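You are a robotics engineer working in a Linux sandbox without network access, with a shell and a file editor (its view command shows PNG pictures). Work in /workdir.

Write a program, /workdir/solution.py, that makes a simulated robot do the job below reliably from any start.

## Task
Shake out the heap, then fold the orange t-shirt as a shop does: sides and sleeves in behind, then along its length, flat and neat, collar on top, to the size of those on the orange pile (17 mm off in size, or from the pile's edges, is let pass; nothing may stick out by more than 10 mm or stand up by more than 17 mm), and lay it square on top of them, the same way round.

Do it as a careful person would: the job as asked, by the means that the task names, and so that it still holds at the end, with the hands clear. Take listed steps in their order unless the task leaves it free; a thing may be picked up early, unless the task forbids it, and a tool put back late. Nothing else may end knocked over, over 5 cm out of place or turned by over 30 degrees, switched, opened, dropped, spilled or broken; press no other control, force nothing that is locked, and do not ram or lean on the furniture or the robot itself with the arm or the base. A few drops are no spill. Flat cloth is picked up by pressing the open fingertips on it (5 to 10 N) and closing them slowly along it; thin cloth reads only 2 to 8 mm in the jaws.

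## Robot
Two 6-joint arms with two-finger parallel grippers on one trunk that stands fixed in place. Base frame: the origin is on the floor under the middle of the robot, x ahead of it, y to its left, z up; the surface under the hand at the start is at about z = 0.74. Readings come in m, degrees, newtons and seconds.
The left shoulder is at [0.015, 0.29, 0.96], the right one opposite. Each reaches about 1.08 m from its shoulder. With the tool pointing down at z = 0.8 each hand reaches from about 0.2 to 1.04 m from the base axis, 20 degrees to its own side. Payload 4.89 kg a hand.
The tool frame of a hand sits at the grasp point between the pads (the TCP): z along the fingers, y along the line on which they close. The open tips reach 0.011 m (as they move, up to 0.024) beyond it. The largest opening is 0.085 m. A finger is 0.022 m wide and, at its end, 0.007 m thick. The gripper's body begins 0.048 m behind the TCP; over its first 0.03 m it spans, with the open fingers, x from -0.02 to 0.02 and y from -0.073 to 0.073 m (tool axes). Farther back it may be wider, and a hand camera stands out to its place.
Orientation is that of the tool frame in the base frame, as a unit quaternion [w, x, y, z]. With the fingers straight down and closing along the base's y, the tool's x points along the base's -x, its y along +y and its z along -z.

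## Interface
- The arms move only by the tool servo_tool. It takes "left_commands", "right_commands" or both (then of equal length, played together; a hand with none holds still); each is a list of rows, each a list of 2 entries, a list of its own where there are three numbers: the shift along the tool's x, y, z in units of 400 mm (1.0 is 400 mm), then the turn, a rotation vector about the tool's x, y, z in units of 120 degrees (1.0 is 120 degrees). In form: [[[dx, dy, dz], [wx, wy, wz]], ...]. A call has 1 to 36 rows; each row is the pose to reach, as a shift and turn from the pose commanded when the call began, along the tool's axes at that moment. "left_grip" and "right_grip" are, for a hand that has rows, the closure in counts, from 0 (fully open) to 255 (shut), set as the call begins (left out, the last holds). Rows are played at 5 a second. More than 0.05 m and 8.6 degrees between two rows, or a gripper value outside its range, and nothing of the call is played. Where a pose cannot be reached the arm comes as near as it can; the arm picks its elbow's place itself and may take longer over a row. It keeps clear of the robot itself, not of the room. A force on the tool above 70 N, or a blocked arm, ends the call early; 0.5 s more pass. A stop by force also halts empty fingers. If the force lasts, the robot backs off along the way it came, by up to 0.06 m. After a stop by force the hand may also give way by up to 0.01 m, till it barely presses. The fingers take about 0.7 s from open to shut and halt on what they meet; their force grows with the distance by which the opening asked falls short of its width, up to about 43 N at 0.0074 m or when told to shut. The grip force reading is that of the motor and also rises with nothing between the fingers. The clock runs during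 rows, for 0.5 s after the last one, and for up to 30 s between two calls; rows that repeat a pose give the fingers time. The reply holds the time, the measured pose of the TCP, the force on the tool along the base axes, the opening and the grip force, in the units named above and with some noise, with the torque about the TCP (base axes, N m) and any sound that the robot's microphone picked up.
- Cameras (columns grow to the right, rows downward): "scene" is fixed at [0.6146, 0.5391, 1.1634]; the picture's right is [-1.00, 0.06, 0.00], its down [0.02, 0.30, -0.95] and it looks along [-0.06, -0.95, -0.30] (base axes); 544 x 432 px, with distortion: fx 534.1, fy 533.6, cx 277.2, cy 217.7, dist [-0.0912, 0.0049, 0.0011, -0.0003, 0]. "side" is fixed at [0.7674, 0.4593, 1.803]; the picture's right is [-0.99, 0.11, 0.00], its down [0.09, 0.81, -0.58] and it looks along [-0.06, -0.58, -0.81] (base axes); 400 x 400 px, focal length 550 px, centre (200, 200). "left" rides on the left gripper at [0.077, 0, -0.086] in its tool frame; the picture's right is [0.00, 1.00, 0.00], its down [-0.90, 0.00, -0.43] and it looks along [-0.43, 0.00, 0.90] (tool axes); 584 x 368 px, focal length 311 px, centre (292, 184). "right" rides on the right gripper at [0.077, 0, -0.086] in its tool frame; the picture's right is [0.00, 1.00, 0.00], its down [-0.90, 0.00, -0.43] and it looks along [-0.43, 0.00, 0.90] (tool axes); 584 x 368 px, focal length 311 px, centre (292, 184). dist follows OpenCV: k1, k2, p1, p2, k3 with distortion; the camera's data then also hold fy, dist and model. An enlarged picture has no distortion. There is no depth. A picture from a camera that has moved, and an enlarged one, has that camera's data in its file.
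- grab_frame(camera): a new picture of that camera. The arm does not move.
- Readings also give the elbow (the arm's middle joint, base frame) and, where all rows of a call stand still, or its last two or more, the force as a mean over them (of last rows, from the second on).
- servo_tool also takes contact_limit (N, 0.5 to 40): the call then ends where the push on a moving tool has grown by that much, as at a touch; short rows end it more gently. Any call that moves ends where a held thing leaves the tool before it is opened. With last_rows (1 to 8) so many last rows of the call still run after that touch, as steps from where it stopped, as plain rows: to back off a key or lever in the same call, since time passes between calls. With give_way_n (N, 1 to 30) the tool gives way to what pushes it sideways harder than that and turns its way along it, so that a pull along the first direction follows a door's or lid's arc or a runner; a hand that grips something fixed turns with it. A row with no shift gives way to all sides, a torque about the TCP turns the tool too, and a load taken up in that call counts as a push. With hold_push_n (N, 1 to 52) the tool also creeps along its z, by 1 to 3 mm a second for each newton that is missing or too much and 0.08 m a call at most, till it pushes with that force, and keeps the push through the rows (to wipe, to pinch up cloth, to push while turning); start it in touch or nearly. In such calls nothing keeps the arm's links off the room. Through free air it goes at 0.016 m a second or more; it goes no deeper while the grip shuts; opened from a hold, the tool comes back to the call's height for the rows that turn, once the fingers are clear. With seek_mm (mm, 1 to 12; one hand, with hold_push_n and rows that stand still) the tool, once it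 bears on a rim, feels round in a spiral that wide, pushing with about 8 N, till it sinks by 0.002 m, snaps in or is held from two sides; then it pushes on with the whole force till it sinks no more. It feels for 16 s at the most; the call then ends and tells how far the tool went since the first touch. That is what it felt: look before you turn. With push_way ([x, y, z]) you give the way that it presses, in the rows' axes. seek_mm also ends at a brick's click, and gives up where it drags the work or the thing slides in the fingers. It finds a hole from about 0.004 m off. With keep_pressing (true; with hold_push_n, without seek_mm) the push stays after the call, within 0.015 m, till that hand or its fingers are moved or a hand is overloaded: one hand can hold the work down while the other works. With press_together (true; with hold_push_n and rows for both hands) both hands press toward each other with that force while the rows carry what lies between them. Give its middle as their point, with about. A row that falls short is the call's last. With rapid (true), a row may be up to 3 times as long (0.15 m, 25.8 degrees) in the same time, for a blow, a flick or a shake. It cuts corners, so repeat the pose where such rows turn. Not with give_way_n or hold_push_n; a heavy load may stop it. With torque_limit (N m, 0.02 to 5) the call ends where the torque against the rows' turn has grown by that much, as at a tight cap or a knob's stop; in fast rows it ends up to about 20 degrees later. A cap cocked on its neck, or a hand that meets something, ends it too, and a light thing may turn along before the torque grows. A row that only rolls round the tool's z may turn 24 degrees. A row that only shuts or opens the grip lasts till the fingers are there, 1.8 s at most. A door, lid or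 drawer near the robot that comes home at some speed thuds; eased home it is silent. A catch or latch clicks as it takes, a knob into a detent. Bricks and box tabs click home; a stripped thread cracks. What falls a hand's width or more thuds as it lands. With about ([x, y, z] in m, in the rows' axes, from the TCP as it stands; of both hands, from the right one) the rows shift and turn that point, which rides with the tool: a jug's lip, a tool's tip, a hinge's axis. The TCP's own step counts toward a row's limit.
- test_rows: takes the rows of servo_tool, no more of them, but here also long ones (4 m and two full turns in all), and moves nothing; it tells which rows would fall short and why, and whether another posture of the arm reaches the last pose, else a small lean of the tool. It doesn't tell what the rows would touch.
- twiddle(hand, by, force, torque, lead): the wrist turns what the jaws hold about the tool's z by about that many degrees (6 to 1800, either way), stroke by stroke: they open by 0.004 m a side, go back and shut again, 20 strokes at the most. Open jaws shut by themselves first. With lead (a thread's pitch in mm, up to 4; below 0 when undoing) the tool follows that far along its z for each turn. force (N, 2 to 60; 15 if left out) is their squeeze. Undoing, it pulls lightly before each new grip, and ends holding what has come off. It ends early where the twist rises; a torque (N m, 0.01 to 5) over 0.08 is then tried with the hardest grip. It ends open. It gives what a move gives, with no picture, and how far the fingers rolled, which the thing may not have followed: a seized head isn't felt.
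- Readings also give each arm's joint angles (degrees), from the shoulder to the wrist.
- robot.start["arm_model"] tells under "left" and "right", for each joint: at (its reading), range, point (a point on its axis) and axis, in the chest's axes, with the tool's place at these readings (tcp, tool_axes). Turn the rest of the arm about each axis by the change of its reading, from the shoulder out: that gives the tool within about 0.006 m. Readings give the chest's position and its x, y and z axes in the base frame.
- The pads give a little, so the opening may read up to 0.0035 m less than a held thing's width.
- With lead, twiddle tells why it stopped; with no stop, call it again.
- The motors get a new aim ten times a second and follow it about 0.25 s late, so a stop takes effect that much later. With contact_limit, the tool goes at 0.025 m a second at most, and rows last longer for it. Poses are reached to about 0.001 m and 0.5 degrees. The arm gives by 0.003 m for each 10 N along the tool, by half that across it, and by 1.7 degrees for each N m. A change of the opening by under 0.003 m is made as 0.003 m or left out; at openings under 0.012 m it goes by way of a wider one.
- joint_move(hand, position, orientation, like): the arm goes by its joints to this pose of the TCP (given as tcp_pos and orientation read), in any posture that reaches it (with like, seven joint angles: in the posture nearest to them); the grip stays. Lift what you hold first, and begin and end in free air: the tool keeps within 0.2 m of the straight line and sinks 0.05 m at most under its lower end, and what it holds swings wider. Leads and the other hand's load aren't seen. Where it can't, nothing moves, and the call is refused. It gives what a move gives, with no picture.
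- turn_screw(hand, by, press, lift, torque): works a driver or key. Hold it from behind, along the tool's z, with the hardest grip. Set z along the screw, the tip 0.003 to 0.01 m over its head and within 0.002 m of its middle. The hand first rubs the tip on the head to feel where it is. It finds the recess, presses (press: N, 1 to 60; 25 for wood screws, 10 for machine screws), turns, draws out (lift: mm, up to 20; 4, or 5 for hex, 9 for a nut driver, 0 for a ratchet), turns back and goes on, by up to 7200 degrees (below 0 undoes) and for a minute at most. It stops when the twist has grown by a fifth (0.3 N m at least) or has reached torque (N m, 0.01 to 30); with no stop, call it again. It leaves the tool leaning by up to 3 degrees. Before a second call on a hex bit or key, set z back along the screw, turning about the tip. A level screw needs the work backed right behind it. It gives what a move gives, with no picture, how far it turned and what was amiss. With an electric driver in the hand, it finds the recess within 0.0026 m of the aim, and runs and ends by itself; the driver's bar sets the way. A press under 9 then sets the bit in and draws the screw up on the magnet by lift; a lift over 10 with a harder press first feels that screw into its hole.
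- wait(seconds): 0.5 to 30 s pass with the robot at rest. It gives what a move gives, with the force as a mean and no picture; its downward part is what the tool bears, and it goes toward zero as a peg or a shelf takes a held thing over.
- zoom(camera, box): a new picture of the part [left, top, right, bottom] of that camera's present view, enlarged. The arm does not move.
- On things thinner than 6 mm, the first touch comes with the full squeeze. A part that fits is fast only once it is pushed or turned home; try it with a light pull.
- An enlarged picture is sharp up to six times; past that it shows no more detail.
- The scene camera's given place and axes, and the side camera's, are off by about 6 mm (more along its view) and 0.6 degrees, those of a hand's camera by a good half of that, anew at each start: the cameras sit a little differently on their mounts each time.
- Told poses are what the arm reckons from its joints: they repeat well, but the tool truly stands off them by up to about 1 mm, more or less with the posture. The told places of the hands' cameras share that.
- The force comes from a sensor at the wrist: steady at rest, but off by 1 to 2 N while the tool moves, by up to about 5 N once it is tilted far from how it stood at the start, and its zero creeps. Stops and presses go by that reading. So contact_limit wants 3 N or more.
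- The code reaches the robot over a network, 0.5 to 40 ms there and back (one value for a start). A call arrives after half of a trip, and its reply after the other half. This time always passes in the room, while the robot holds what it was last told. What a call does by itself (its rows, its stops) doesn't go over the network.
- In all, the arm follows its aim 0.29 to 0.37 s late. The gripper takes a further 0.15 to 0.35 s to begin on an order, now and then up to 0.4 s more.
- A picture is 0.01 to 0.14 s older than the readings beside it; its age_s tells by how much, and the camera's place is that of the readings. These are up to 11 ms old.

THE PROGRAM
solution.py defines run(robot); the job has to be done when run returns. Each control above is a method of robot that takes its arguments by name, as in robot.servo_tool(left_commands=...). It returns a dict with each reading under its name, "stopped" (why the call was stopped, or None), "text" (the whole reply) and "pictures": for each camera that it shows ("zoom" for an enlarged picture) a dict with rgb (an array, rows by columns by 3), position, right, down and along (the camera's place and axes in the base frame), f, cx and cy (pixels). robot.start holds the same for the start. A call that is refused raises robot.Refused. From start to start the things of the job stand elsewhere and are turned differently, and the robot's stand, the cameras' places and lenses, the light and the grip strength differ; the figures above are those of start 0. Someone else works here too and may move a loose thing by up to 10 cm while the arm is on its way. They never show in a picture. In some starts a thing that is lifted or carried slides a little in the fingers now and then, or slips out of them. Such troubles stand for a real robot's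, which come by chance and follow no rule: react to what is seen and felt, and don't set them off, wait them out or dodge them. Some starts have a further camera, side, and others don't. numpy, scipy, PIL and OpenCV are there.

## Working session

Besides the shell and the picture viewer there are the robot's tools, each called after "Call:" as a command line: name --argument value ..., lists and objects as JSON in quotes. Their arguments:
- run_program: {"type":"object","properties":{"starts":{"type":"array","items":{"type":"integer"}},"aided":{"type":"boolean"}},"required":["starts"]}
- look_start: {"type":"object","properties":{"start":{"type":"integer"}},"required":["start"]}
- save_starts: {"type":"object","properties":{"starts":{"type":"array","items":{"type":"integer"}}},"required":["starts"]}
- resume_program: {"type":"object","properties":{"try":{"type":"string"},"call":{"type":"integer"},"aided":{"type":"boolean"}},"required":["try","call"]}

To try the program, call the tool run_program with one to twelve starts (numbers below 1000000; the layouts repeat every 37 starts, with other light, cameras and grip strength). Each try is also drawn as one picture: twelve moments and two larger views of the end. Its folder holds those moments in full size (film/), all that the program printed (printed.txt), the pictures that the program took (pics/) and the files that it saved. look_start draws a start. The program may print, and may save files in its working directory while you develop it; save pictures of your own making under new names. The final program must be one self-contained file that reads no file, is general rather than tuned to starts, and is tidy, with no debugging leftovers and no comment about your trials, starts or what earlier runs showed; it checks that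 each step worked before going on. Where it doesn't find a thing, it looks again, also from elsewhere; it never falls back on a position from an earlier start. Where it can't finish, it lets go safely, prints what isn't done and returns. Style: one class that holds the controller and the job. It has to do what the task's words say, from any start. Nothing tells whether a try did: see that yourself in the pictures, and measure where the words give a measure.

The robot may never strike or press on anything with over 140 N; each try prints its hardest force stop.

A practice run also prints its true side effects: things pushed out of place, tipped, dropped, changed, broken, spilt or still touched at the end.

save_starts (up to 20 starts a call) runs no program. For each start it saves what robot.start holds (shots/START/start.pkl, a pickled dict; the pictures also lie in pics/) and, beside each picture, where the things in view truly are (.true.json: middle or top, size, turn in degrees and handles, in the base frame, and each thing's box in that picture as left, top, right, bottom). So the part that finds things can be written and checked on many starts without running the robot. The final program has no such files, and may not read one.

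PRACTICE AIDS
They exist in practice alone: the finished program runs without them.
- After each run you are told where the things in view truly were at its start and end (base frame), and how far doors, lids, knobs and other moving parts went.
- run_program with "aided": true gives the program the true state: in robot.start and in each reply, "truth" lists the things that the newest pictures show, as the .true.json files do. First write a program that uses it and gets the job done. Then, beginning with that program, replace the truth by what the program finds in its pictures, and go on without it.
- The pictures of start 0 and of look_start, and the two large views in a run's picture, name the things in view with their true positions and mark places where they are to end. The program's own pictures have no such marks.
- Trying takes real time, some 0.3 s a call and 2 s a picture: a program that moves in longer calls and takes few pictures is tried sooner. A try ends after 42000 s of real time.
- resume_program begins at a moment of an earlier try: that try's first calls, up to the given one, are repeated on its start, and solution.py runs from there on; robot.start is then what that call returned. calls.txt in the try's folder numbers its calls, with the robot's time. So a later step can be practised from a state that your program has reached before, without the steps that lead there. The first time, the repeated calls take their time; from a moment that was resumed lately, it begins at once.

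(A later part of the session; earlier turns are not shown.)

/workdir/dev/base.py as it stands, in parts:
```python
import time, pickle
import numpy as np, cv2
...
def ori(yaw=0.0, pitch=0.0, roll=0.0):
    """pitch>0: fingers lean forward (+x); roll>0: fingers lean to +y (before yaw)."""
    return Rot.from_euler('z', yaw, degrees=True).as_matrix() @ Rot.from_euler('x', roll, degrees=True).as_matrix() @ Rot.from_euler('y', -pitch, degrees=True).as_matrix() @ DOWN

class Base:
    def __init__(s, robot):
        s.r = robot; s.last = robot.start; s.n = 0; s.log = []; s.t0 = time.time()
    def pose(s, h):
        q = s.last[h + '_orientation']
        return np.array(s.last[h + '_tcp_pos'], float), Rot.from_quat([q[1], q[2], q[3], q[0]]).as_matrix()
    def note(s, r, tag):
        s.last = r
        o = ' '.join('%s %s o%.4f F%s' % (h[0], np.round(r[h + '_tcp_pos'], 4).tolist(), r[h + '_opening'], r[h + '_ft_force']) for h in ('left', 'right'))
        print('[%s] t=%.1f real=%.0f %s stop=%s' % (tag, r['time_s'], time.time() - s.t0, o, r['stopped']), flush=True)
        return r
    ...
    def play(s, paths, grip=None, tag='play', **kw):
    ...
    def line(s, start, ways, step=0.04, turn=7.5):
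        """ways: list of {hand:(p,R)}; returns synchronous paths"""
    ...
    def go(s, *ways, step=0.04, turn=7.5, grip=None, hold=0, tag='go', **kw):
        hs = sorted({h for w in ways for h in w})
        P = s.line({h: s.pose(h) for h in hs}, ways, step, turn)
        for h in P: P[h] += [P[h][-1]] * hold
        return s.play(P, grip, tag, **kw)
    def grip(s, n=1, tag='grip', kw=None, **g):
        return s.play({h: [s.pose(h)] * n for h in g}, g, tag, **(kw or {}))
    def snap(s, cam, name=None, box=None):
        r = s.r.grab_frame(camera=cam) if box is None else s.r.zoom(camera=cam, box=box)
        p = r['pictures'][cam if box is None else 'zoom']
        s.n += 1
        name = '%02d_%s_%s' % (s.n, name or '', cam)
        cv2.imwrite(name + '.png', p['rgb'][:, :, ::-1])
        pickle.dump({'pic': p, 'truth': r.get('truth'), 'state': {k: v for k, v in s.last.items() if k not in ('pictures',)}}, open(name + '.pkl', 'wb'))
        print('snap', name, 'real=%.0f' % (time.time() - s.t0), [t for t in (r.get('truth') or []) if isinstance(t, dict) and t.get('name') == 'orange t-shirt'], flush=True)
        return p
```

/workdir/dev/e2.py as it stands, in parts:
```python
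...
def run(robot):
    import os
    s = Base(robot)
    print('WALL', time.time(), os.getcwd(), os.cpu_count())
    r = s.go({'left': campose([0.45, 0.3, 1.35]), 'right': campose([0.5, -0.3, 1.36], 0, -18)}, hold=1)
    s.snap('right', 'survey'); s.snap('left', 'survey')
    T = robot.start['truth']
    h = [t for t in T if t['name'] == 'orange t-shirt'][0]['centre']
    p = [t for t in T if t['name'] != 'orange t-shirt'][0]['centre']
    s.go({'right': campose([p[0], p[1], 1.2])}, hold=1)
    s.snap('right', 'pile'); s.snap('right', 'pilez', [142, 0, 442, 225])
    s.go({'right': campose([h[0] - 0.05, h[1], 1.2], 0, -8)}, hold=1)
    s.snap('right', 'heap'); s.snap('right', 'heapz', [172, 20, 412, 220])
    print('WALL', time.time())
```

```bash
cd /workdir; grep -h WALL runs/005_start*/printed.txt | head -8; python3 -c "
import cv2,numpy as np,pickle
p=pickle.load(open('runs/005_start1/04_pilez_right.pkl','rb'))['pic']; print({k:(v.shape if k=='rgb' else v) for k,v in p.items()})
p=pickle.load(open('runs/005_start1/06_heapz_right.pkl','rb'))['pic']; print({k:(v.shape if k=='rgb' else v) for k,v in p.items()})
rows=[]
for i in (1,8,26):
    a=[cv2.imread(f'runs/005_start{i}/'+f) for f in ['01_survey_right.png','04_pilez_right.png','06_heapz_right.png']]
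    a=[cv2.resize(x,(int(x.shape[1]*368/x.shape[0]),368),interpolation=cv2.INTER_AREA) for x in a]
    rows.append(np.hstack(a))
cv2.imwrite('/tmp/a.png',np.vstack(rows))
"
```

```text
WALL 1798538920.514107 /workdir/runs/005_start1 2
WALL 1798538938.5045965
WALL 1798538898.3116949 /workdir/runs/005_start10 2
WALL 1798538918.4813228
WALL 1798538898.349837 /workdir/runs/005_start13 2
WALL 1798538915.416196
WALL 1798538920.7805717 /workdir/runs/005_start2 2
WALL 1798538938.5802286
{'position': array([ 0.4324, -0.3729,  1.2008]), 'right': array([ 1.e-04,  1.e+00, -1.e-04]), 'down': array([0.9799, 0.    , 0.1993]), 'along': array([ 1.993e-01, -1.000e-04, -9.799e-01]), 'f': 508.2, 'cx': 292.0, 'cy': 300.9, 'age_s': 0.035, 'rgb': (368, 584, 3)}
{'position': array([ 0.7264, -0.2609,  1.2008]), 'right': array([-0.0014,  1.    ,  0.002 ]), 'down': array([9.557e-01, 6.000e-04, 2.945e-01]), 'along': array([ 0.2945,  0.0023, -0.9557]), 'f': 571.8, 'cx': 292.0, 'cy': 301.8, 'age_s': 0.036, 'rgb': (368, 584, 3)}
```

View /tmp/a.png

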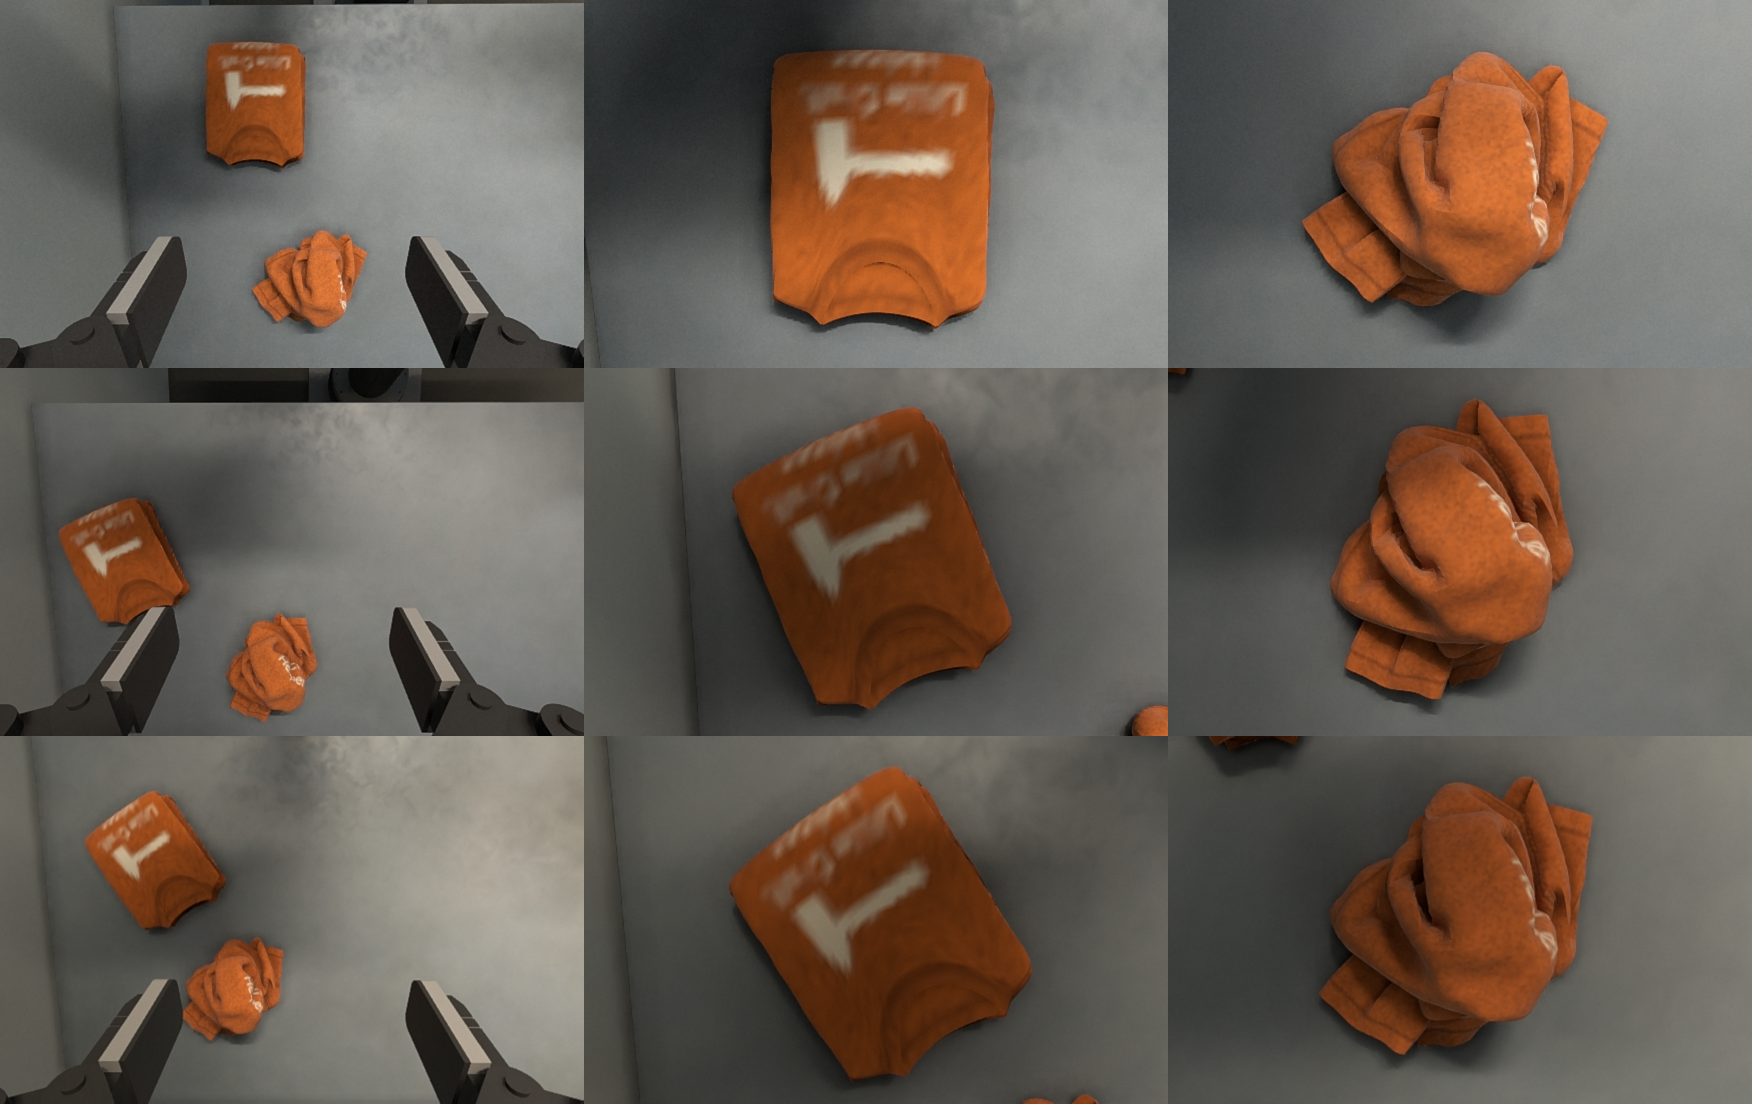

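```bash
cd /workdir; cat > dev/vis.py <<'E'
import numpy as np, cv2, pickle, glob
def project(pic, P):
    d = np.asarray(P, float) - pic['position']
    z = d @ pic['along']
    return np.stack([pic['cx'] + pic['f'] * (d @ pic['right']) / z, pic['cy'] + pic.get('fy', pic['f']) * (d @ pic['down']) / z], -1)
def onplane(pic, uv, z):
    uv = np.asarray(uv, float)
    d = pic['along'] + ((uv[..., :1] - pic['cx']) * pic['right'] + (uv[..., 1:] - pic['cy']) * pic['down']) / pic['f']
    return pic['position'] + d * ((z - pic['position'][2]) / d[..., 2:])
def ortho(pic, x0, y0, nx, ny, res=0.001, z=0.743):
    X, Y = np.meshgrid(x0 + res * np.arange(nx), y0 + res * np.arange(ny), indexing='ij')
    uv = (project(pic, np.stack([X, Y, np.full_like(X, z)], -1)) - 0.5).astype(np.float32)
    return cv2.remap(pic['rgb'], uv[..., 0], uv[..., 1], cv2.INTER_LINEAR)
def show(f, c=None, half=0.33, res=0.001, z=0.743, grid=True, marks=True):
    d = pickle.load(open(f, 'rb')); pic = d['pic']
    t = [t for t in (d['truth'] or []) if t['name'] == 'orange t-shirt']
    if c is None: c = t[0]['centre']
    n = int(2 * half / res); x0, y0 = round(c[0] - half, 2), round(c[1] - half, 2)
    im = ortho(pic, x0, y0, n, n, res, z)[:, :, ::-1].copy()
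    if grid:
        for k in range(-20, 30):
            v = k * 0.05
            r, q = int(round((v - x0) / res)), int(round((v - y0) / res))
            if 0 <= r < n: cv2.line(im, (0, r), (8, r), (255, 255, 255)); cv2.putText(im, '%.2f' % v, (9, r + 4), 0, 0.35, (255, 255, 255))
            if 0 <= q < n: cv2.line(im, (q, 0), (q, 8), (255, 255, 255)); cv2.putText(im, '%.2f' % v, (q - 14, 20), 0, 0.33, (255, 255, 255))
    if t and marks:
        for i, p in enumerate(t[0]['own_corners'] + [t[0]['neck']]):
            q = (int((p[1] - y0) / res), int((p[0] - x0) / res)); cv2.circle(im, q, 3, (255, 255, 0), -1); cv2.putText(im, str(i), (q[0] + 4, q[1]), 0, 0.45, (255, 255, 0))
    return im
def sheet(ims, cols, out='/tmp/a.png', h=None):
    h = h or ims[0].shape[0]
    ims = [cv2.resize(i, (int(i.shape[1] * h / i.shape[0]), h), interpolation=cv2.INTER_AREA) for i in ims]
    rows = [np.hstack(ims[i:i + cols]) for i in range(0, len(ims), cols)]
    w = max(r.shape[1] for r in rows)
    cv2.imwrite(out, np.vstack([np.pad(r, ((0, 0), (0, w - r.shape[1]), (0, 0))) for r in rows]))
def lab(im, s):
    im = im.copy(); cv2.putText(im, str(s), (40, im.shape[0] - 8), 0, 0.55, (0, 255, 0), 1, cv2.LINE_AA); return im
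E
python3 -c "
import sys; sys.path.insert(0,'dev')
from vis import *
sheet([show('runs/005_start4/06_heapz_right.pkl',half=0.16,res=0.0005), show('runs/005_start4/04_pilez_right.pkl',c=[0.52,-0.426],half=0.16,res=0.0005,z=0.78)],2)"
```

```text
(no output)
```

View /tmp/a.png

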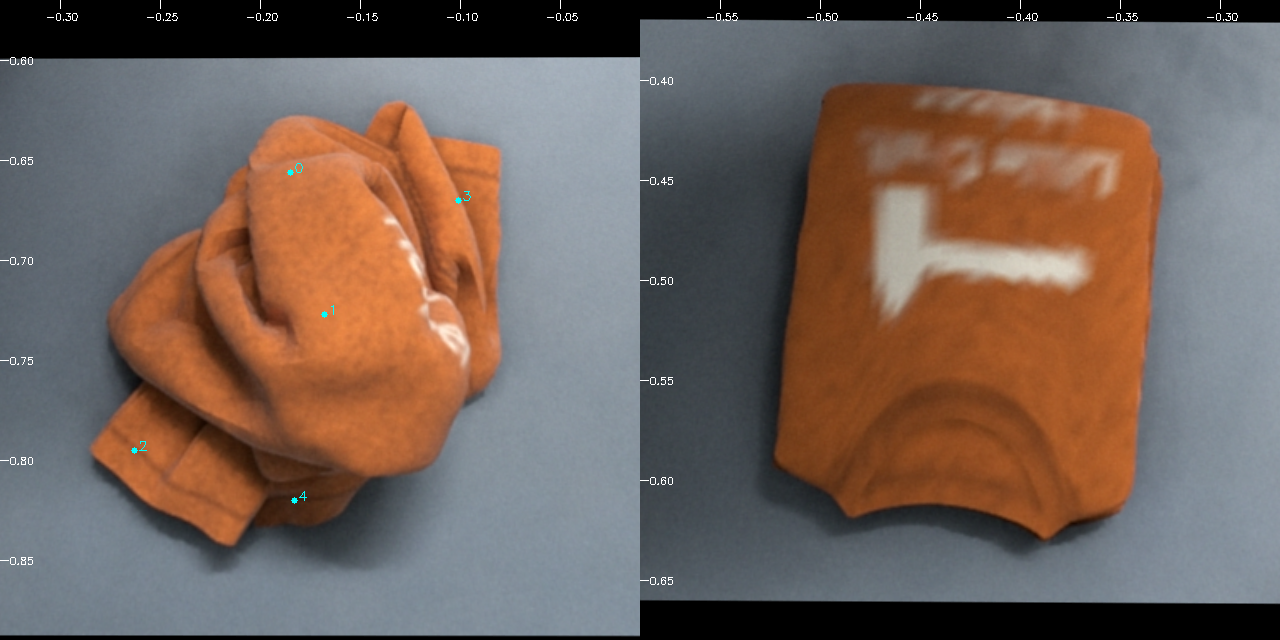

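```bash
cd /workdir; python3 - <<'E'
s=open('dev/base.py').read()
s=s.replace("import time, pickle","import time, pickle, os\n_LOG = open('log.txt', 'a')\ndef log(*a):\n    print(*a, file=_LOG, flush=True)\ndef startno():\n    import re\n    m = re.search(r'start(\\d+)', os.getcwd())\n    return int(m.group(1)) if m else -1")
s=s.replace("print('[%s]","log('[%s]").replace("r['stopped']), flush=True)","r['stopped']))")
s=s.replace("print('snap', name, 'real=%.0f' % (time.time() - s.t0), [t for t in (r.get('truth') or []) if isinstance(t, dict) and t.get('name') == 'orange t-shirt'], flush=True)","log('snap', name, [(t['own_corners'], t['neck'], t['lies_open'], t['top_z']) for t in (r.get('truth') or []) if t.get('name') == 'orange t-shirt'])\n        s.truth = r.get('truth') or s.truth")
s=s.replace("s.t0 = time.time()\n","s.t0 = time.time(); s.truth = robot.start.get('truth')\n",1)
s+='''
    def shirt(s):
        return [t for t in s.truth if t['name'] == 'orange t-shirt'][0]
def campose(c, yaw=0, pitch=-14):
    R = ori(yaw, pitch)
    return np.array(c) - R @ np.array([0.077, 0, -0.086]), R
def counts(w):
    return int(np.clip(round(255 * (1 - w / 0.085)), 0, 255))
def V(*a): return np.array(a, float)
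'''
open('dev/base.py','w').write(s)
E
cat > dev/e3.py <<'E'
def pinch(s, pts, w=0.045, mode='hold', push=7):
    """pts: {hand: (xy, yaw)}"""
    s.go({h: ([*p, 0.92], ori(y)) for h, (p, y) in pts.items()}, {h: ([*p, 0.775], ori(y)) for h, (p, y) in pts.items()}, grip={h: counts(w) for h in pts}, tag='above')
    if mode == 'hold':
        s.go({h: ([*p, 0.765], ori(y)) for h, (p, y) in pts.items()}, hold=3, hold_push_n=push, tag='press')
        s.grip(3, kw=dict(hold_push_n=push), **{h: 255 for h in pts})
    else:
        s.go({h: ([*p, 0.762], ori(y)) for h, (p, y) in pts.items()}, hold=1, tag='press')
        s.grip(**{h: 255 for h in pts})
    log(s.last['text'])
def top(s, c, name):
    s.go({'right': campose([c[0] - 0.12, c[1], 1.36], 0, -14), 'left': ([0.4, 0.62, 1.1], ori())}, grip={'left': 0, 'right': 0}, step=0.05, hold=1, tag='look')
    s.snap('right', name); s.snap('right', name + 'z', [112, 20, 472, 300]); s.snap('scene', name)
def run(robot):
    s = Base(robot); v = startno() // 37
    T = s.shirt(); oc = np.array(T['own_corners'])[:, :2]; neck = np.array(T['neck'][:2])
    A = (oc[3] + [-0.015, 0.01], 45); B = (oc[2] + [0.012, 0.008], 58)
    if v in (0, 1, 5):
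        if v == 1: B = (oc[2] + [0.008, 0.018], -32)
        pinch(s, {'left': A, 'right': B}, mode='pos' if v == 1 else 'hold')
        s.snap('scene', 'pinched'); s.snap('right', 'pinched'); s.snap('left', 'pinched')
        yw = 0 if v != 1 else 60
        def two(x, z, half=0.21, y=0.05): return {'left': ([x, y + half, z], ori(yw)), 'right': ([x, y - half, z], ori(-yw))}
        s.go({'left': ([*A[0] + [-0.02, 0.04], 0.9], None), 'right': ([*B[0] + [0, -0.02], 0.9], None)}, two(0.62, 1.2), tag='lift')
        for c in ('scene', 'side', 'left', 'right'): s.snap(c, 'hang')
        if v == 0:
            P = [two(0.62, z) for z in (1.13, 1.13, 1.22, 1.22, 1.13, 1.13, 1.22, 1.22, 1.2)]
        elif v == 5:
            P = [two(x, z) for x, z in ((0.52, 1.18), (0.45, 1.15), (0.45, 1.15), (0.57, 1.2), (0.68, 1.2), (0.68, 1.2), (0.56, 1.16), (0.5, 1.15), (0.62, 1.2), (0.62, 1.2))]
        if v != 1:
            s.play({h: [p[h] for p in P] for h in ('left', 'right')}, rapid=True, tag='shake')
            for c in ('side', 'left', 'right'): s.snap(c, 'shaken')
            s.go(two(0.78, 1.13), two(0.5, 0.85), two(0.36, 0.78), tag='lay')
        else:
            s.go(two(0.38, 1.15), two(0.66, 0.85), two(0.8, 0.78), tag='lay')
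        s.snap('scene', 'laid')
        s.grip(left=counts(0.05), right=counts(0.05))
        s.go({h: (s.pose(h)[0] + [0, 0, 0.1], None) for h in ('left', 'right')}, tag='up')
        top(s, (0.58, 0.05), 'flat')
    else:
        s.go({'left': ([0.45, 0.5, 1.0], ori(-90, 50))}, step=0.05)
        P = {2: B, 3: A, 4: (neck + [0.0, 0.0], 90)}[v]
        pinch(s, {'right': P}, w=0.045 if v != 3 else 0.035)
        s.snap('scene', 'pinched'); s.snap('right', 'pinched')
        s.go({'right': ([*P[0], 0.95], None)}, {'right': ([0.52, -0.1, 1.33], ori())}, hold=3, tag='lift')
        for c in ('scene', 'side', 'left', 'right'): s.snap(c, 'hang')
        s.go({'left': ([0.4, 0.65, 1.1], ori()), 'right': ([0.55, -0.15, 1.27], None)}, {'right': ([0.6, 0.2, 0.88], None)}, {'right': ([0.6, 0.36, 0.78], None)}, tag='lay')
        s.snap('scene', 'laid')
        s.grip(right=counts(0.05))
        s.go({'right': (s.pose('right')[0] + [0, 0, 0.1], None)}, tag='up')
        top(s, (0.6, 0.08), 'flat')
E
cat dev/base.py dev/e3.py > solution.py; python3 -c "import ast;ast.parse(open('solution.py').read())"
```

```text
(no output)
```

Call:
run_program --starts '[0,37,74,111,148,185]' --aided true

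```text
start 0: the program ran to its end; ended at 24 s after 23 calls; force stops 0; side effects: none; picture: runs/006_start0/film.png
truly, at the start (base frame, m): orange t-shirt middle [0.712, -0.095, 0.772], its own corners (two of the hem, then the upper outer ends) [[0.634, -0.112, 0.741], [0.704, -0.092, 0.741], [0.775, -0.185, 0.741], [0.646, -0.027, 0.741]], the middle of its top edge [0.798, -0.105, 0.745], 20% lying open; folded orange t-shirt middle [0.467, -0.394, 0.771], turned -74.0 degrees; folded orange t-shirt middle [0.476, -0.382, 0.75], turned -77.0 degrees
truly, at the end (base frame, m): orange t-shirt middle [0.461, 0.039, 0.749], its own corners (two of the hem, then the upper outer ends) [[0.651, 0.18, 0.752], [0.639, -0.13, 0.746], [0.354, -0.174, 0.745], [0.377, 0.25, 0.751]], the middle of its top edge [0.482, 0.037, 0.746], 66% lying open; lens parts board middle [0.55, 0.745, 0.751], turned -90.0 degrees; air nozzle middle [0.615, 0.71, 0.775], turned -90.0 degrees

start 37: the program ran to its end; ended at 24 s after 19 calls; force stops 0; side effects: none; picture: runs/006_start37/film.png
truly, at the start (base frame, m): orange t-shirt middle [0.712, -0.095, 0.772], its own corners (two of the hem, then the upper outer ends) [[0.634, -0.112, 0.741], [0.704, -0.093, 0.741], [0.775, -0.185, 0.741], [0.646, -0.028, 0.741]], the middle of its top edge [0.798, -0.105, 0.745], 20% lying open; folded orange t-shirt middle [0.467, -0.394, 0.771], turned -74.0 degrees; folded orange t-shirt middle [0.476, -0.382, 0.75], turned -77.0 degrees
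truly, at the end (base frame, m): orange t-shirt middle [0.706, 0.037, 0.748], its own corners (two of the hem, then the upper outer ends) [[0.498, 0.162, 0.745], [0.543, -0.141, 0.751], [0.797, -0.167, 0.747], [0.791, 0.276, 0.741]], the middle of its top edge [0.706, 0.05, 0.743], 69% lying open; dust cap middle [0.485, 0.71, 0.76], turned -90.0 degrees; focus lens middle [0.55, 0.71, 0.763], turned -90.0 degrees; spacer ring middle [0.485, 0.78, 0.764], turned -90.0 degrees; seal ring middle [0.55, 0.78, 0.763], turned -90.0 degrees; lens parts board middle [0.55, 0.745, 0.751], turned -90.0 degrees; air nozzle middle [0.615, 0.71, 0.775], turned -90.0 degrees

start 74: the program ran to its end; ended at 28 s after 19 calls; force stops 0; side effects: none; picture: runs/006_start74/film.png
truly, at the start (base frame, m): orange t-shirt middle [0.712, -0.095, 0.772], its own corners (two of the hem, then the upper outer ends) [[0.634, -0.112, 0.741], [0.704, -0.092, 0.741], [0.775, -0.185, 0.741], [0.646, -0.027, 0.741]], the middle of its top edge [0.798, -0.105, 0.745], 20% lying open; folded orange t-shirt middle [0.467, -0.394, 0.771], turned -74.0 degrees; folded orange t-shirt middle [0.476, -0.382, 0.75], turned -77.0 degrees
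truly, at the end (base frame, m): orange t-shirt middle [0.604, 0.105, 0.754], its own corners (two of the hem, then the upper outer ends) [[0.51, -0.099, 0.742], [0.667, 0.042, 0.748], [0.601, 0.346, 0.748], [0.666, -0.1, 0.755]], the middle of its top edge [0.559, 0.107, 0.766], 40% lying open

start 111: the program ran to its end; ended at 28 s after 19 calls; force stops 0; side effects: none; picture: runs/006_start111/film.png
truly, at the start (base frame, m): orange t-shirt middle [0.712, -0.095, 0.772], its own corners (two of the hem, then the upper outer ends) [[0.634, -0.112, 0.741], [0.704, -0.093, 0.741], [0.775, -0.185, 0.741], [0.646, -0.028, 0.741]], the middle of its top edge [0.798, -0.105, 0.745], 20% lying open; folded orange t-shirt middle [0.467, -0.394, 0.771], turned -74.0 degrees; folded orange t-shirt middle [0.476, -0.382, 0.75], turned -77.0 degrees
truly, at the end (base frame, m): orange t-shirt middle [0.585, 0.082, 0.755], its own corners (two of the hem, then the upper outer ends) [[0.547, 0.125, 0.742], [0.518, -0.143, 0.742], [0.559, -0.078, 0.754], [0.609, 0.332, 0.741]], the middle of its top edge [0.673, 0.102, 0.751], 43% lying open

start 148: the program ran to its end; ended at 30 s after 19 calls; force stops 0; side effects: none; picture: runs/006_start148/film.png
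truly, at the start (base frame, m): orange t-shirt middle [0.712, -0.095, 0.772], its own corners (two of the hem, then the upper outer ends) [[0.634, -0.112, 0.741], [0.704, -0.093, 0.741], [0.775, -0.185, 0.741], [0.646, -0.028, 0.741]], the middle of its top edge [0.798, -0.105, 0.745], 20% lying open; folded orange t-shirt middle [0.467, -0.394, 0.771], turned -74.0 degrees; folded orange t-shirt middle [0.476, -0.382, 0.75], turned -77.0 degrees
truly, at the end (base frame, m): orange t-shirt middle [0.611, 0.194, 0.755], its own corners (two of the hem, then the upper outer ends) [[0.596, 0.031, 0.742], [0.589, 0.083, 0.756], [0.503, 0.292, 0.75], [0.572, 0.081, 0.759]], the middle of its top edge [0.61, 0.305, 0.779], 34% lying open

start 185: the program ran to its end; ended at 25 s after 23 calls; force stops 0; side effects: none; picture: runs/006_start185/film.png
truly, at the start (base frame, m): orange t-shirt middle [0.712, -0.095, 0.772], its own corners (two of the hem, then the upper outer ends) [[0.634, -0.112, 0.741], [0.704, -0.093, 0.741], [0.775, -0.185, 0.741], [0.646, -0.028, 0.741]], the middle of its top edge [0.798, -0.105, 0.745], 20% lying open; folded orange t-shirt middle [0.467, -0.394, 0.771], turned -74.0 degrees; folded orange t-shirt middle [0.476, -0.382, 0.75], turned -77.0 degrees
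truly, at the end (base frame, m): orange t-shirt middle [0.458, 0.034, 0.748], its own corners (two of the hem, then the upper outer ends) [[0.653, 0.178, 0.742], [0.623, -0.141, 0.75], [0.358, -0.167, 0.745], [0.39, 0.261, 0.745]], the middle of its top edge [0.476, 0.035, 0.746], 66% lying open; focus lens middle [0.55, 0.71, 0.763], turned -90.0 degrees; air nozzle middle [0.615, 0.71, 0.775], turned -90.0 degrees; lens parts board middle [0.55, 0.745, 0.751], turned -90.0 degrees
```

```bash
cd /workdir; grep -E '^\[|^snap' runs/006_start0/log.txt | cut -c1-200 | grep -v -E '^snap.*(left|side|right)'; grep -E '^\[' runs/006_start37/log.txt | cut -c1-200 | head -5;  python3 -c "
import sys; sys.path.insert(0,'dev')
from vis import *
sheet([lab(show(glob.glob(f'runs/006_start{i}/*flat_right.pkl')[0],half=0.3,res=0.001),i) for i in (0,37,185,74,111,148)],3)"
```

```text
[above] t=3.4 real=13 l [0.6304, -0.0171, 0.775] o0.0451 F[0.6, 0.8, 0.1] r [0.7867, -0.1767, 0.7743] o0.0451 F[-0.2, 0.7, -0.1] stop=None
[press] t=4.8 real=53 l [0.6318, -0.0178, 0.766] o0.0461 F[0.1, -0.2, 8.7] r [0.7871, -0.1777, 0.7645] o0.0456 F[-1.6, -0.6, 6.9] stop=None
[grip] t=6.9 real=114 l [0.632, -0.0171, 0.7691] o0.0019 F[1.1, -1.4, 7.0] r [0.7876, -0.1772, 0.767] o0.0031 F[-0.8, 0.1, 8.0] stop=None
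snap 01_pinched_scene [([[0.634, -0.111, 0.741], [0.705, -0.094, 0.741], [0.784, -0.182, 0.741], [0.636, -0.016, 0.741]], [0.8, -0.103, 0.745], 0.21, 0.846)]
[lift] t=10.6 real=215 l [0.6221, 0.2576, 1.199] o0.0019 F[0.0, 0.2, 0.1] r [0.6214, -0.1586, 1.1968] o0.0029 F[-0.3, 0.1, -0.4] stop=None
snap 04_hang_scene [([[0.601, 0.169, 0.863], [0.592, -0.125, 0.881], [0.614, -0.158, 1.169], [0.632, 0.251, 1.158]], [0.649, 0.038, 1.046], 0.21, 1.199)]
[shake] t=13.3 real=294 l [0.6202, 0.259, 1.1995] o0.0019 F[0.4, 0.2, 0.1] r [0.6202, -0.1601, 1.2001] o0.0029 F[-0.3, 0.3, 0.1] stop=None
[lay] t=17.9 real=432 l [0.3592, 0.2606, 0.7809] o0.0019 F[0.3, 0.1, 0.4] r [0.3595, -0.1615, 0.7808] o0.0029 F[0.5, 0.9, 0.0] stop=None
snap 11_laid_scene [([[0.651, 0.18, 0.752], [0.64, -0.13, 0.746], [0.353, -0.161, 0.753], [0.376, 0.25, 0.75]], [0.481, 0.037, 0.746], 0.65, 0.783)]
[grip] t=19.7 real=466 l [0.3593, 0.2605, 0.781] o0.0504 F[0.2, 0.4, 0.2] r [0.3595, -0.1616, 0.7804] o0.0499 F[-0.4, 0.0, 0.8] stop=None
[up] t=21.0 real=485 l [0.3583, 0.2606, 0.8806] o0.0504 F[0.1, 0.7, 0.4] r [0.3595, -0.1615, 0.8802] o0.0499 F[0.1, 0.2, -0.4] stop=None
[look] t=23.9 real=493 l [0.4017, 0.6204, 1.0993] o0.0852 F[0.4, 0.3, 0.2] r [0.5148, 0.05, 1.258] o0.0852 F[-0.6, -0.1, 0.5] stop=None
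snap 14_flat_scene [([[0.651, 0.18, 0.752], [0.639, -0.13, 0.746], [0.354, -0.174, 0.745], [0.377, 0.25, 0.751]], [0.482, 0.037, 0.746], 0.66, 0.775)]
[above] t=3.7 real=17 l [0.6313, -0.0183, 0.7749] o0.0453 F[-0.5, 0.5, 0.4] r [0.7828, -0.1662, 0.775] o0.0453 F[0.1, -0.3, 0.4] stop=None
[press] t=4.8 real=47 l [0.6309, -0.0181, 0.7659] o0.0456 F[-1.3, -1.0, 7.6] r [0.7837, -0.1671, 0.7637] o0.0456 F[-0.4, 0.3, 3.8] stop=None
[grip] t=7.8 real=133 l [0.6325, -0.019, 0.7681] o0.0021 F[1.6, -1.9, 11.3] r [0.7835, -0.1676, 0.7659] o0.0045 F[0.2, 0.7, 8.0] stop=None
[lift] t=11.5 real=248 l [0.6232, 0.2574, 1.1972] o0.0021 F[0.1, -0.6, -0.5] r [0.6219, -0.1597, 1.197] o0.0039 F[0.5, 0.4, -0.7] stop=None
[lay] t=16.8 real=425 l [0.7999, 0.2605, 0.7803] o0.0021 F[-0.4, -0.6, -0.2] r [0.7985, -0.1599, 0.7794] o0.0039 F[-0.2, 0.5, -0.5] stop=None
```

View /tmp/a.png

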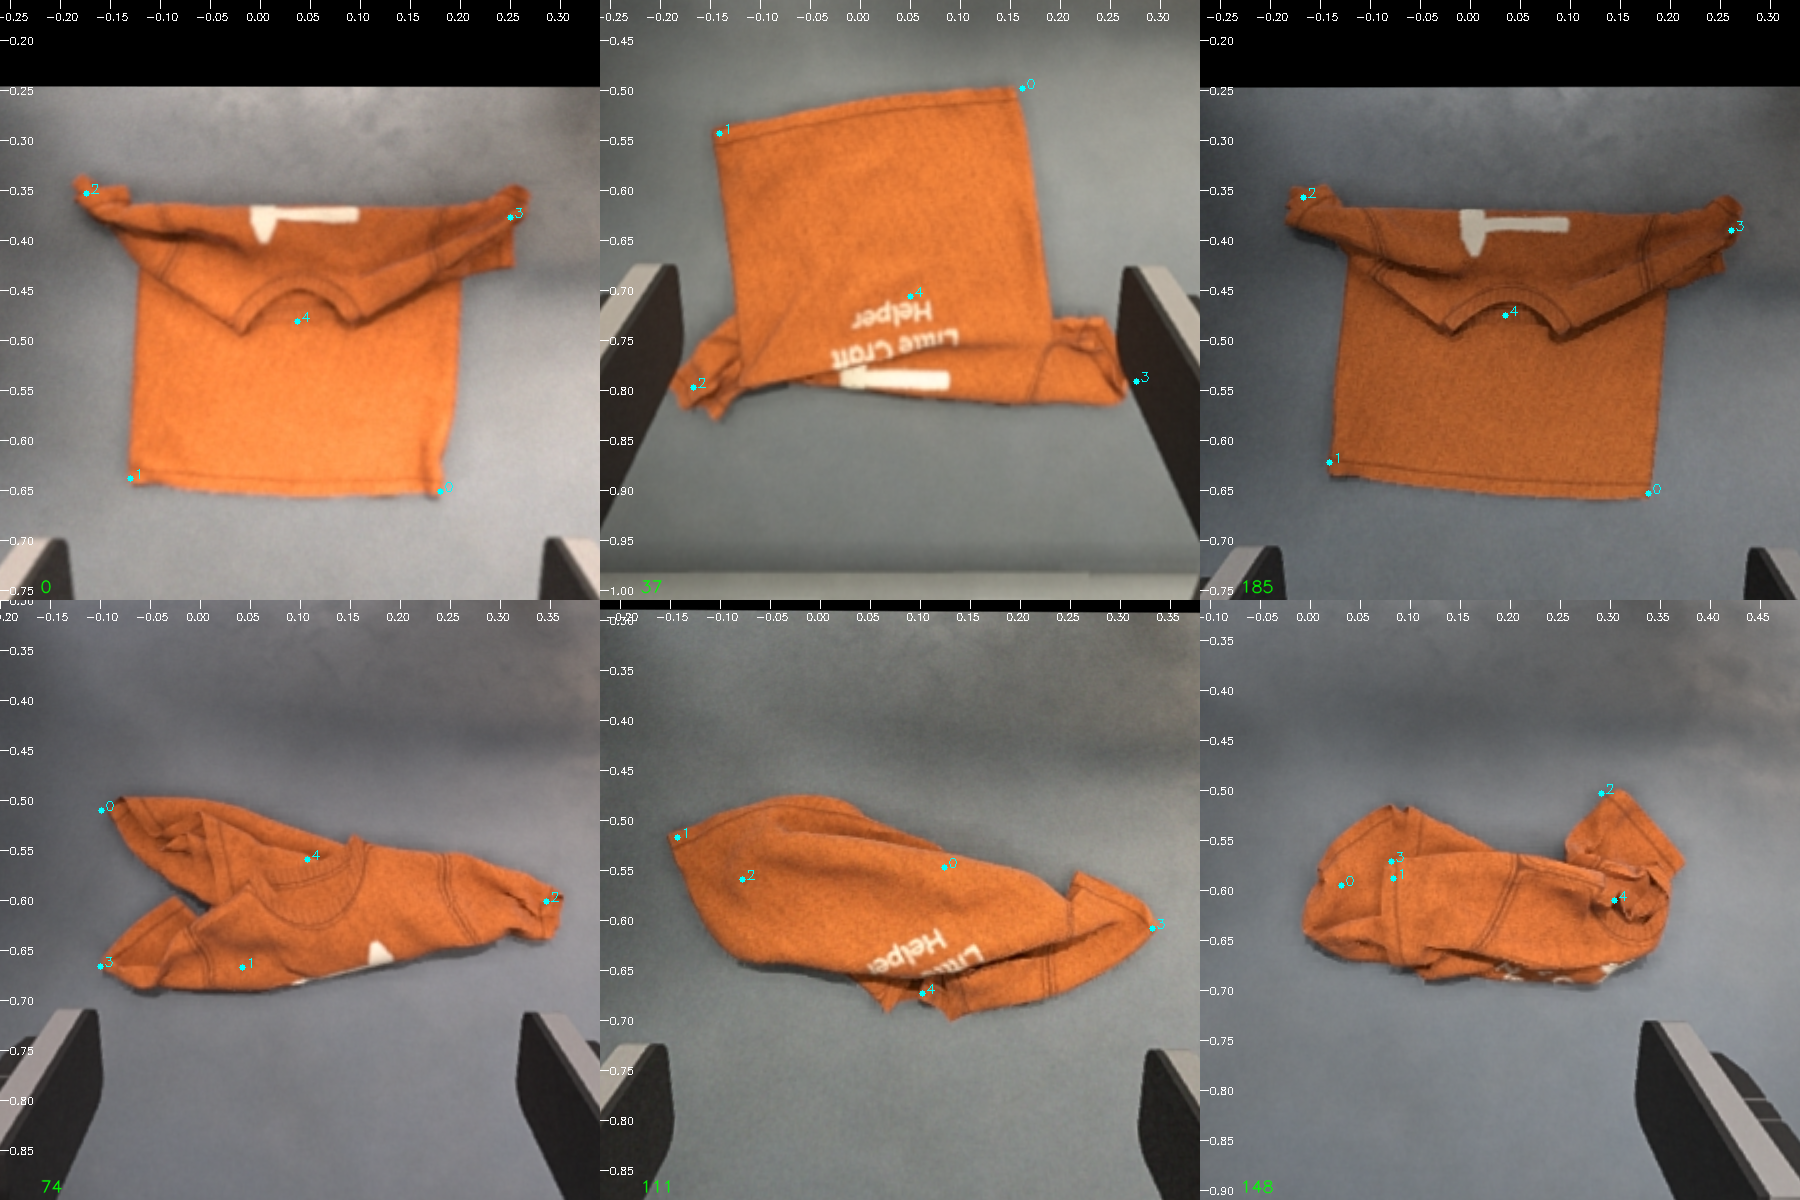

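```bash
cd /workdir; python3 -c "
import sys; sys.path.insert(0,'dev')
from vis import *
fs=['runs/006_start0/'+f for f in ['01_pinched_scene','02_pinched_right','04_hang_scene','05_hang_side','06_hang_left','07_hang_right']]+['runs/006_start74/'+f for f in ['03_hang_scene','04_hang_side','05_hang_left']]+['runs/006_start111/'+f for f in ['03_hang_scene','04_hang_side','05_hang_left']]
sheet([lab(cv2.imread(f+'.png'),f[9:]) for f in fs],4,h=300)"; grep hang_scene runs/006_start{74,111,148}/log.txt
```

```text
runs/006_start74/log.txt:snap 03_hang_scene [([[0.503, -0.11, 0.845], [0.588, -0.087, 1.001], [0.516, -0.097, 1.303], [0.606, -0.098, 0.856]], [0.503, -0.134, 1.067], 0.1, 1.322)]
runs/006_start111/log.txt:snap 03_hang_scene [([[0.551, -0.043, 0.981], [0.488, -0.139, 0.81], [0.537, -0.088, 0.828], [0.528, -0.089, 1.294]], [0.58, -0.145, 1.05], 0.11, 1.31)]
runs/006_start148/log.txt:snap 03_hang_scene [([[0.559, -0.061, 0.901], [0.519, -0.12, 1.034], [0.459, -0.131, 1.227], [0.51, -0.137, 1.04]], [0.524, -0.119, 1.29], 0.1, 1.32)]
```

View /tmp/a.png

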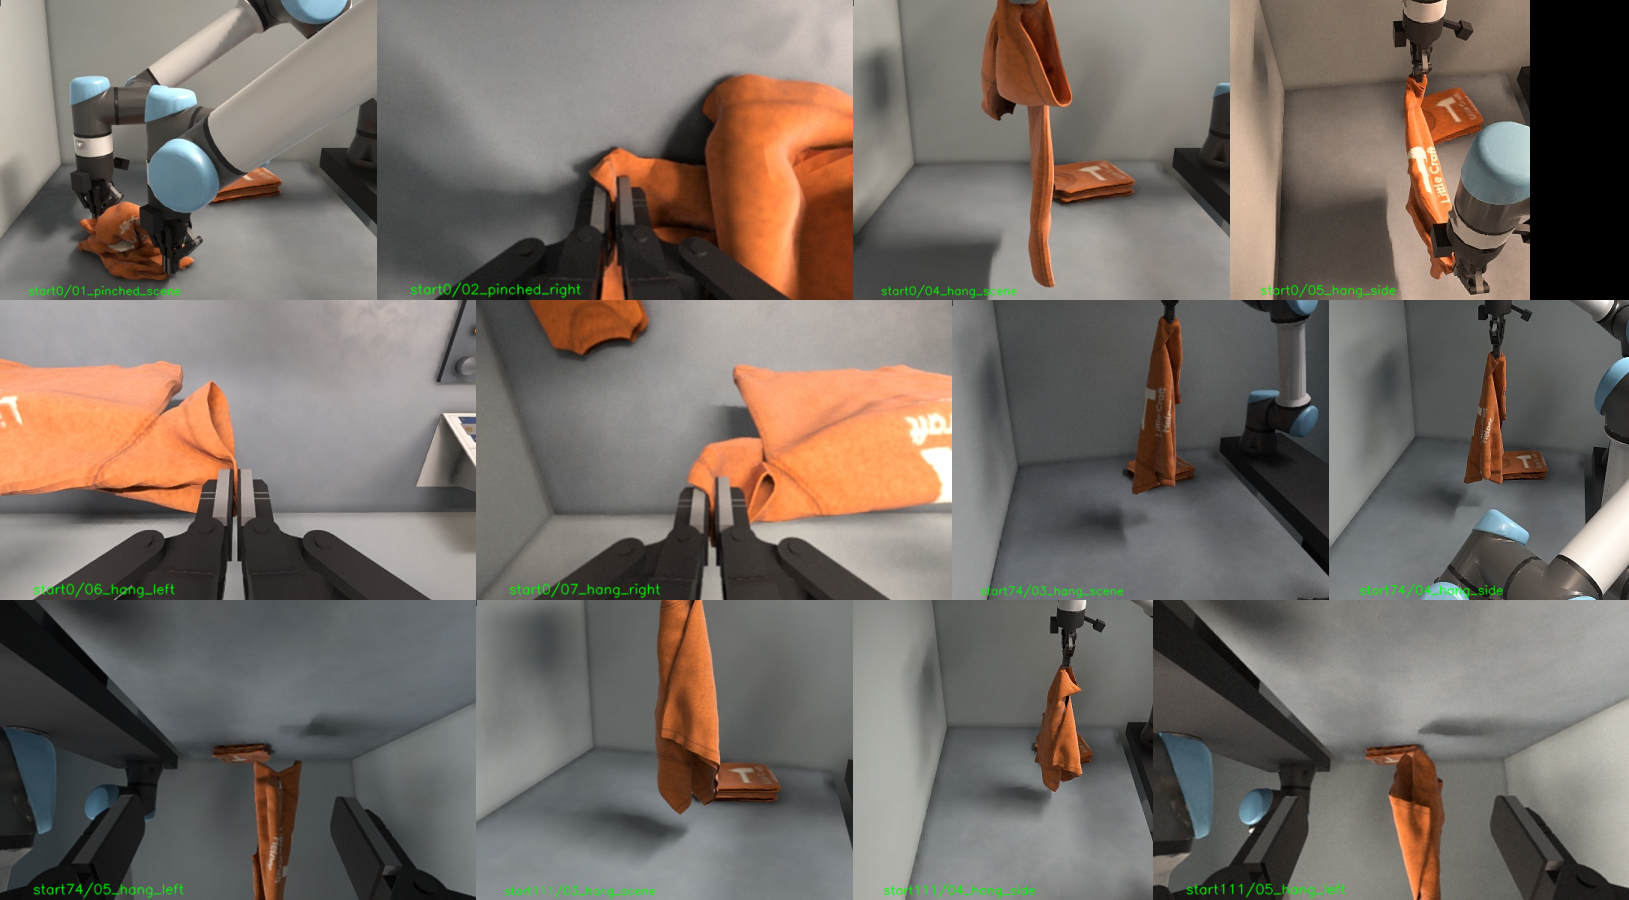

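```bash
cd /workdir; cat > dev/kin.py <<'E'
import numpy as np
from scipy.spatial.transform import Rotation as Rot
DOWN = np.diag([-1.0, 1.0, -1.0])
def ori(yaw=0.0, pitch=0.0, roll=0.0):
    return Rot.from_euler('z', yaw, degrees=True).as_matrix() @ Rot.from_euler('x', roll, degrees=True).as_matrix() @ Rot.from_euler('y', -pitch, degrees=True).as_matrix() @ DOWN
def arm(h, p, R):
    sg = 1 if h == 'right' else -1
    S = np.array([0.06, -0.42 * sg, 0.96]); z = R[:, 2]; p = np.asarray(p, float)
    W = p - 0.242 * z; d = W - S
    a = np.arctan2(d[1], d[0]) - sg * np.arcsin(min(1, 0.134 / np.hypot(d[0], d[1])))
    e = np.array([np.cos(a), np.sin(a), 0]); n = sg * np.array([-e[1], e[0], 0])
    a5 = np.cross(z, n) * sg; a5 /= np.linalg.norm(a5)
    P4 = W - 0.1 * a5 - 0.127 * n
    r, hh = (P4 - S) @ e, P4[2] - S[2]; L = np.hypot(r, hh)
    q = np.arctan2(hh, r) + np.arccos(np.clip((0.425**2 + L * L - 0.392**2) / (2 * 0.425 * L), -1, 1))
    E = S + 0.425 * (np.cos(q) * e + [0, 0, np.sin(q)])
    cam = p + R @ [0.077, 0, -0.086]
    caps = [(S + 0.138 * n, E + 0.138 * n, 0.055), (E + 0.15 * n, E, 0.06), (E, P4, 0.042), (P4 - 0.02 * n, P4 + 0.127 * n, 0.045), (P4 + 0.127 * n - 0.02 * a5, W, 0.045), (W - 0.02 * z, p - 0.11 * z, 0.045), (cam, cam - 0.01 * z, 0.028),
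            (p - 0.06 * z - 0.04 * R[:, 1], p - 0.06 * z + 0.04 * R[:, 1], 0.025), (p - 0.06 * z, p + 0.01 * z, 0.02)]
    return 0.817 - L, caps
def pts(caps):
    t = np.linspace(0, 1, 12)[:, None]
    return np.vstack([a + t * (b - a) for a, b, r in caps]), np.repeat([r for a, b, r in caps], 12)
def check(L, Rr):
    ml, cl = arm('left', *L); mr, cr = arm('right', *Rr)
    (A, ra), (B, rb) = pts(cl), pts(cr)
    return ml, mr, (np.linalg.norm(A[:, None] - B[None], axis=2) - ra[:, None] - rb[None]).min()
if __name__ == '__main__':
    m, c = arm('left', [0.5502, 0.1086, 1.043], ori()); print(m, np.round(c[0][1], 3), np.round(c[2][1], 3))
    print(arm('right', [0.665, -0.0232, 1.2614], ori())[0])
E
python3 dev/kin.py
python3 - <<'E'
import sys; sys.path.insert(0,'dev')
from vis import *
ims=[]
for i in (1,2,3,4,5,6,7,8,9,10,13,26):
    a=pickle.load(open(f'runs/005_start{i}/01_survey_right.pkl','rb'))['pic']; b=pickle.load(open(f'runs/005_start{i}/02_survey_left.pkl','rb'))['pic']
    A=ortho(a,0.15,-0.85,250,430,0.004,0.74); B=ortho(b,0.15,-0.85,250,430,0.004,0.74)
    A[:,225:]=B[:,225:]; A=A[:,:,::-1].copy()
    for x in (0.2,0.3,0.4,0.9,1.0): cv2.line(A,(0,int((x-0.15)/0.004)),(430,int((x-0.15)/0.004)),(0,255,0))
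    for y in (-0.6,0,0.4,0.6): cv2.line(A,(int((y+0.85)/0.004),0),(int((y+0.85)/0.004),250),(0,255,0))
    ims.append(lab(A,i))
sheet(ims,4)
E
```

```text
0.24962009486276604 [0.094 0.262 1.377] [0.497 0.261 1.285]
-0.0006815073969165253
```

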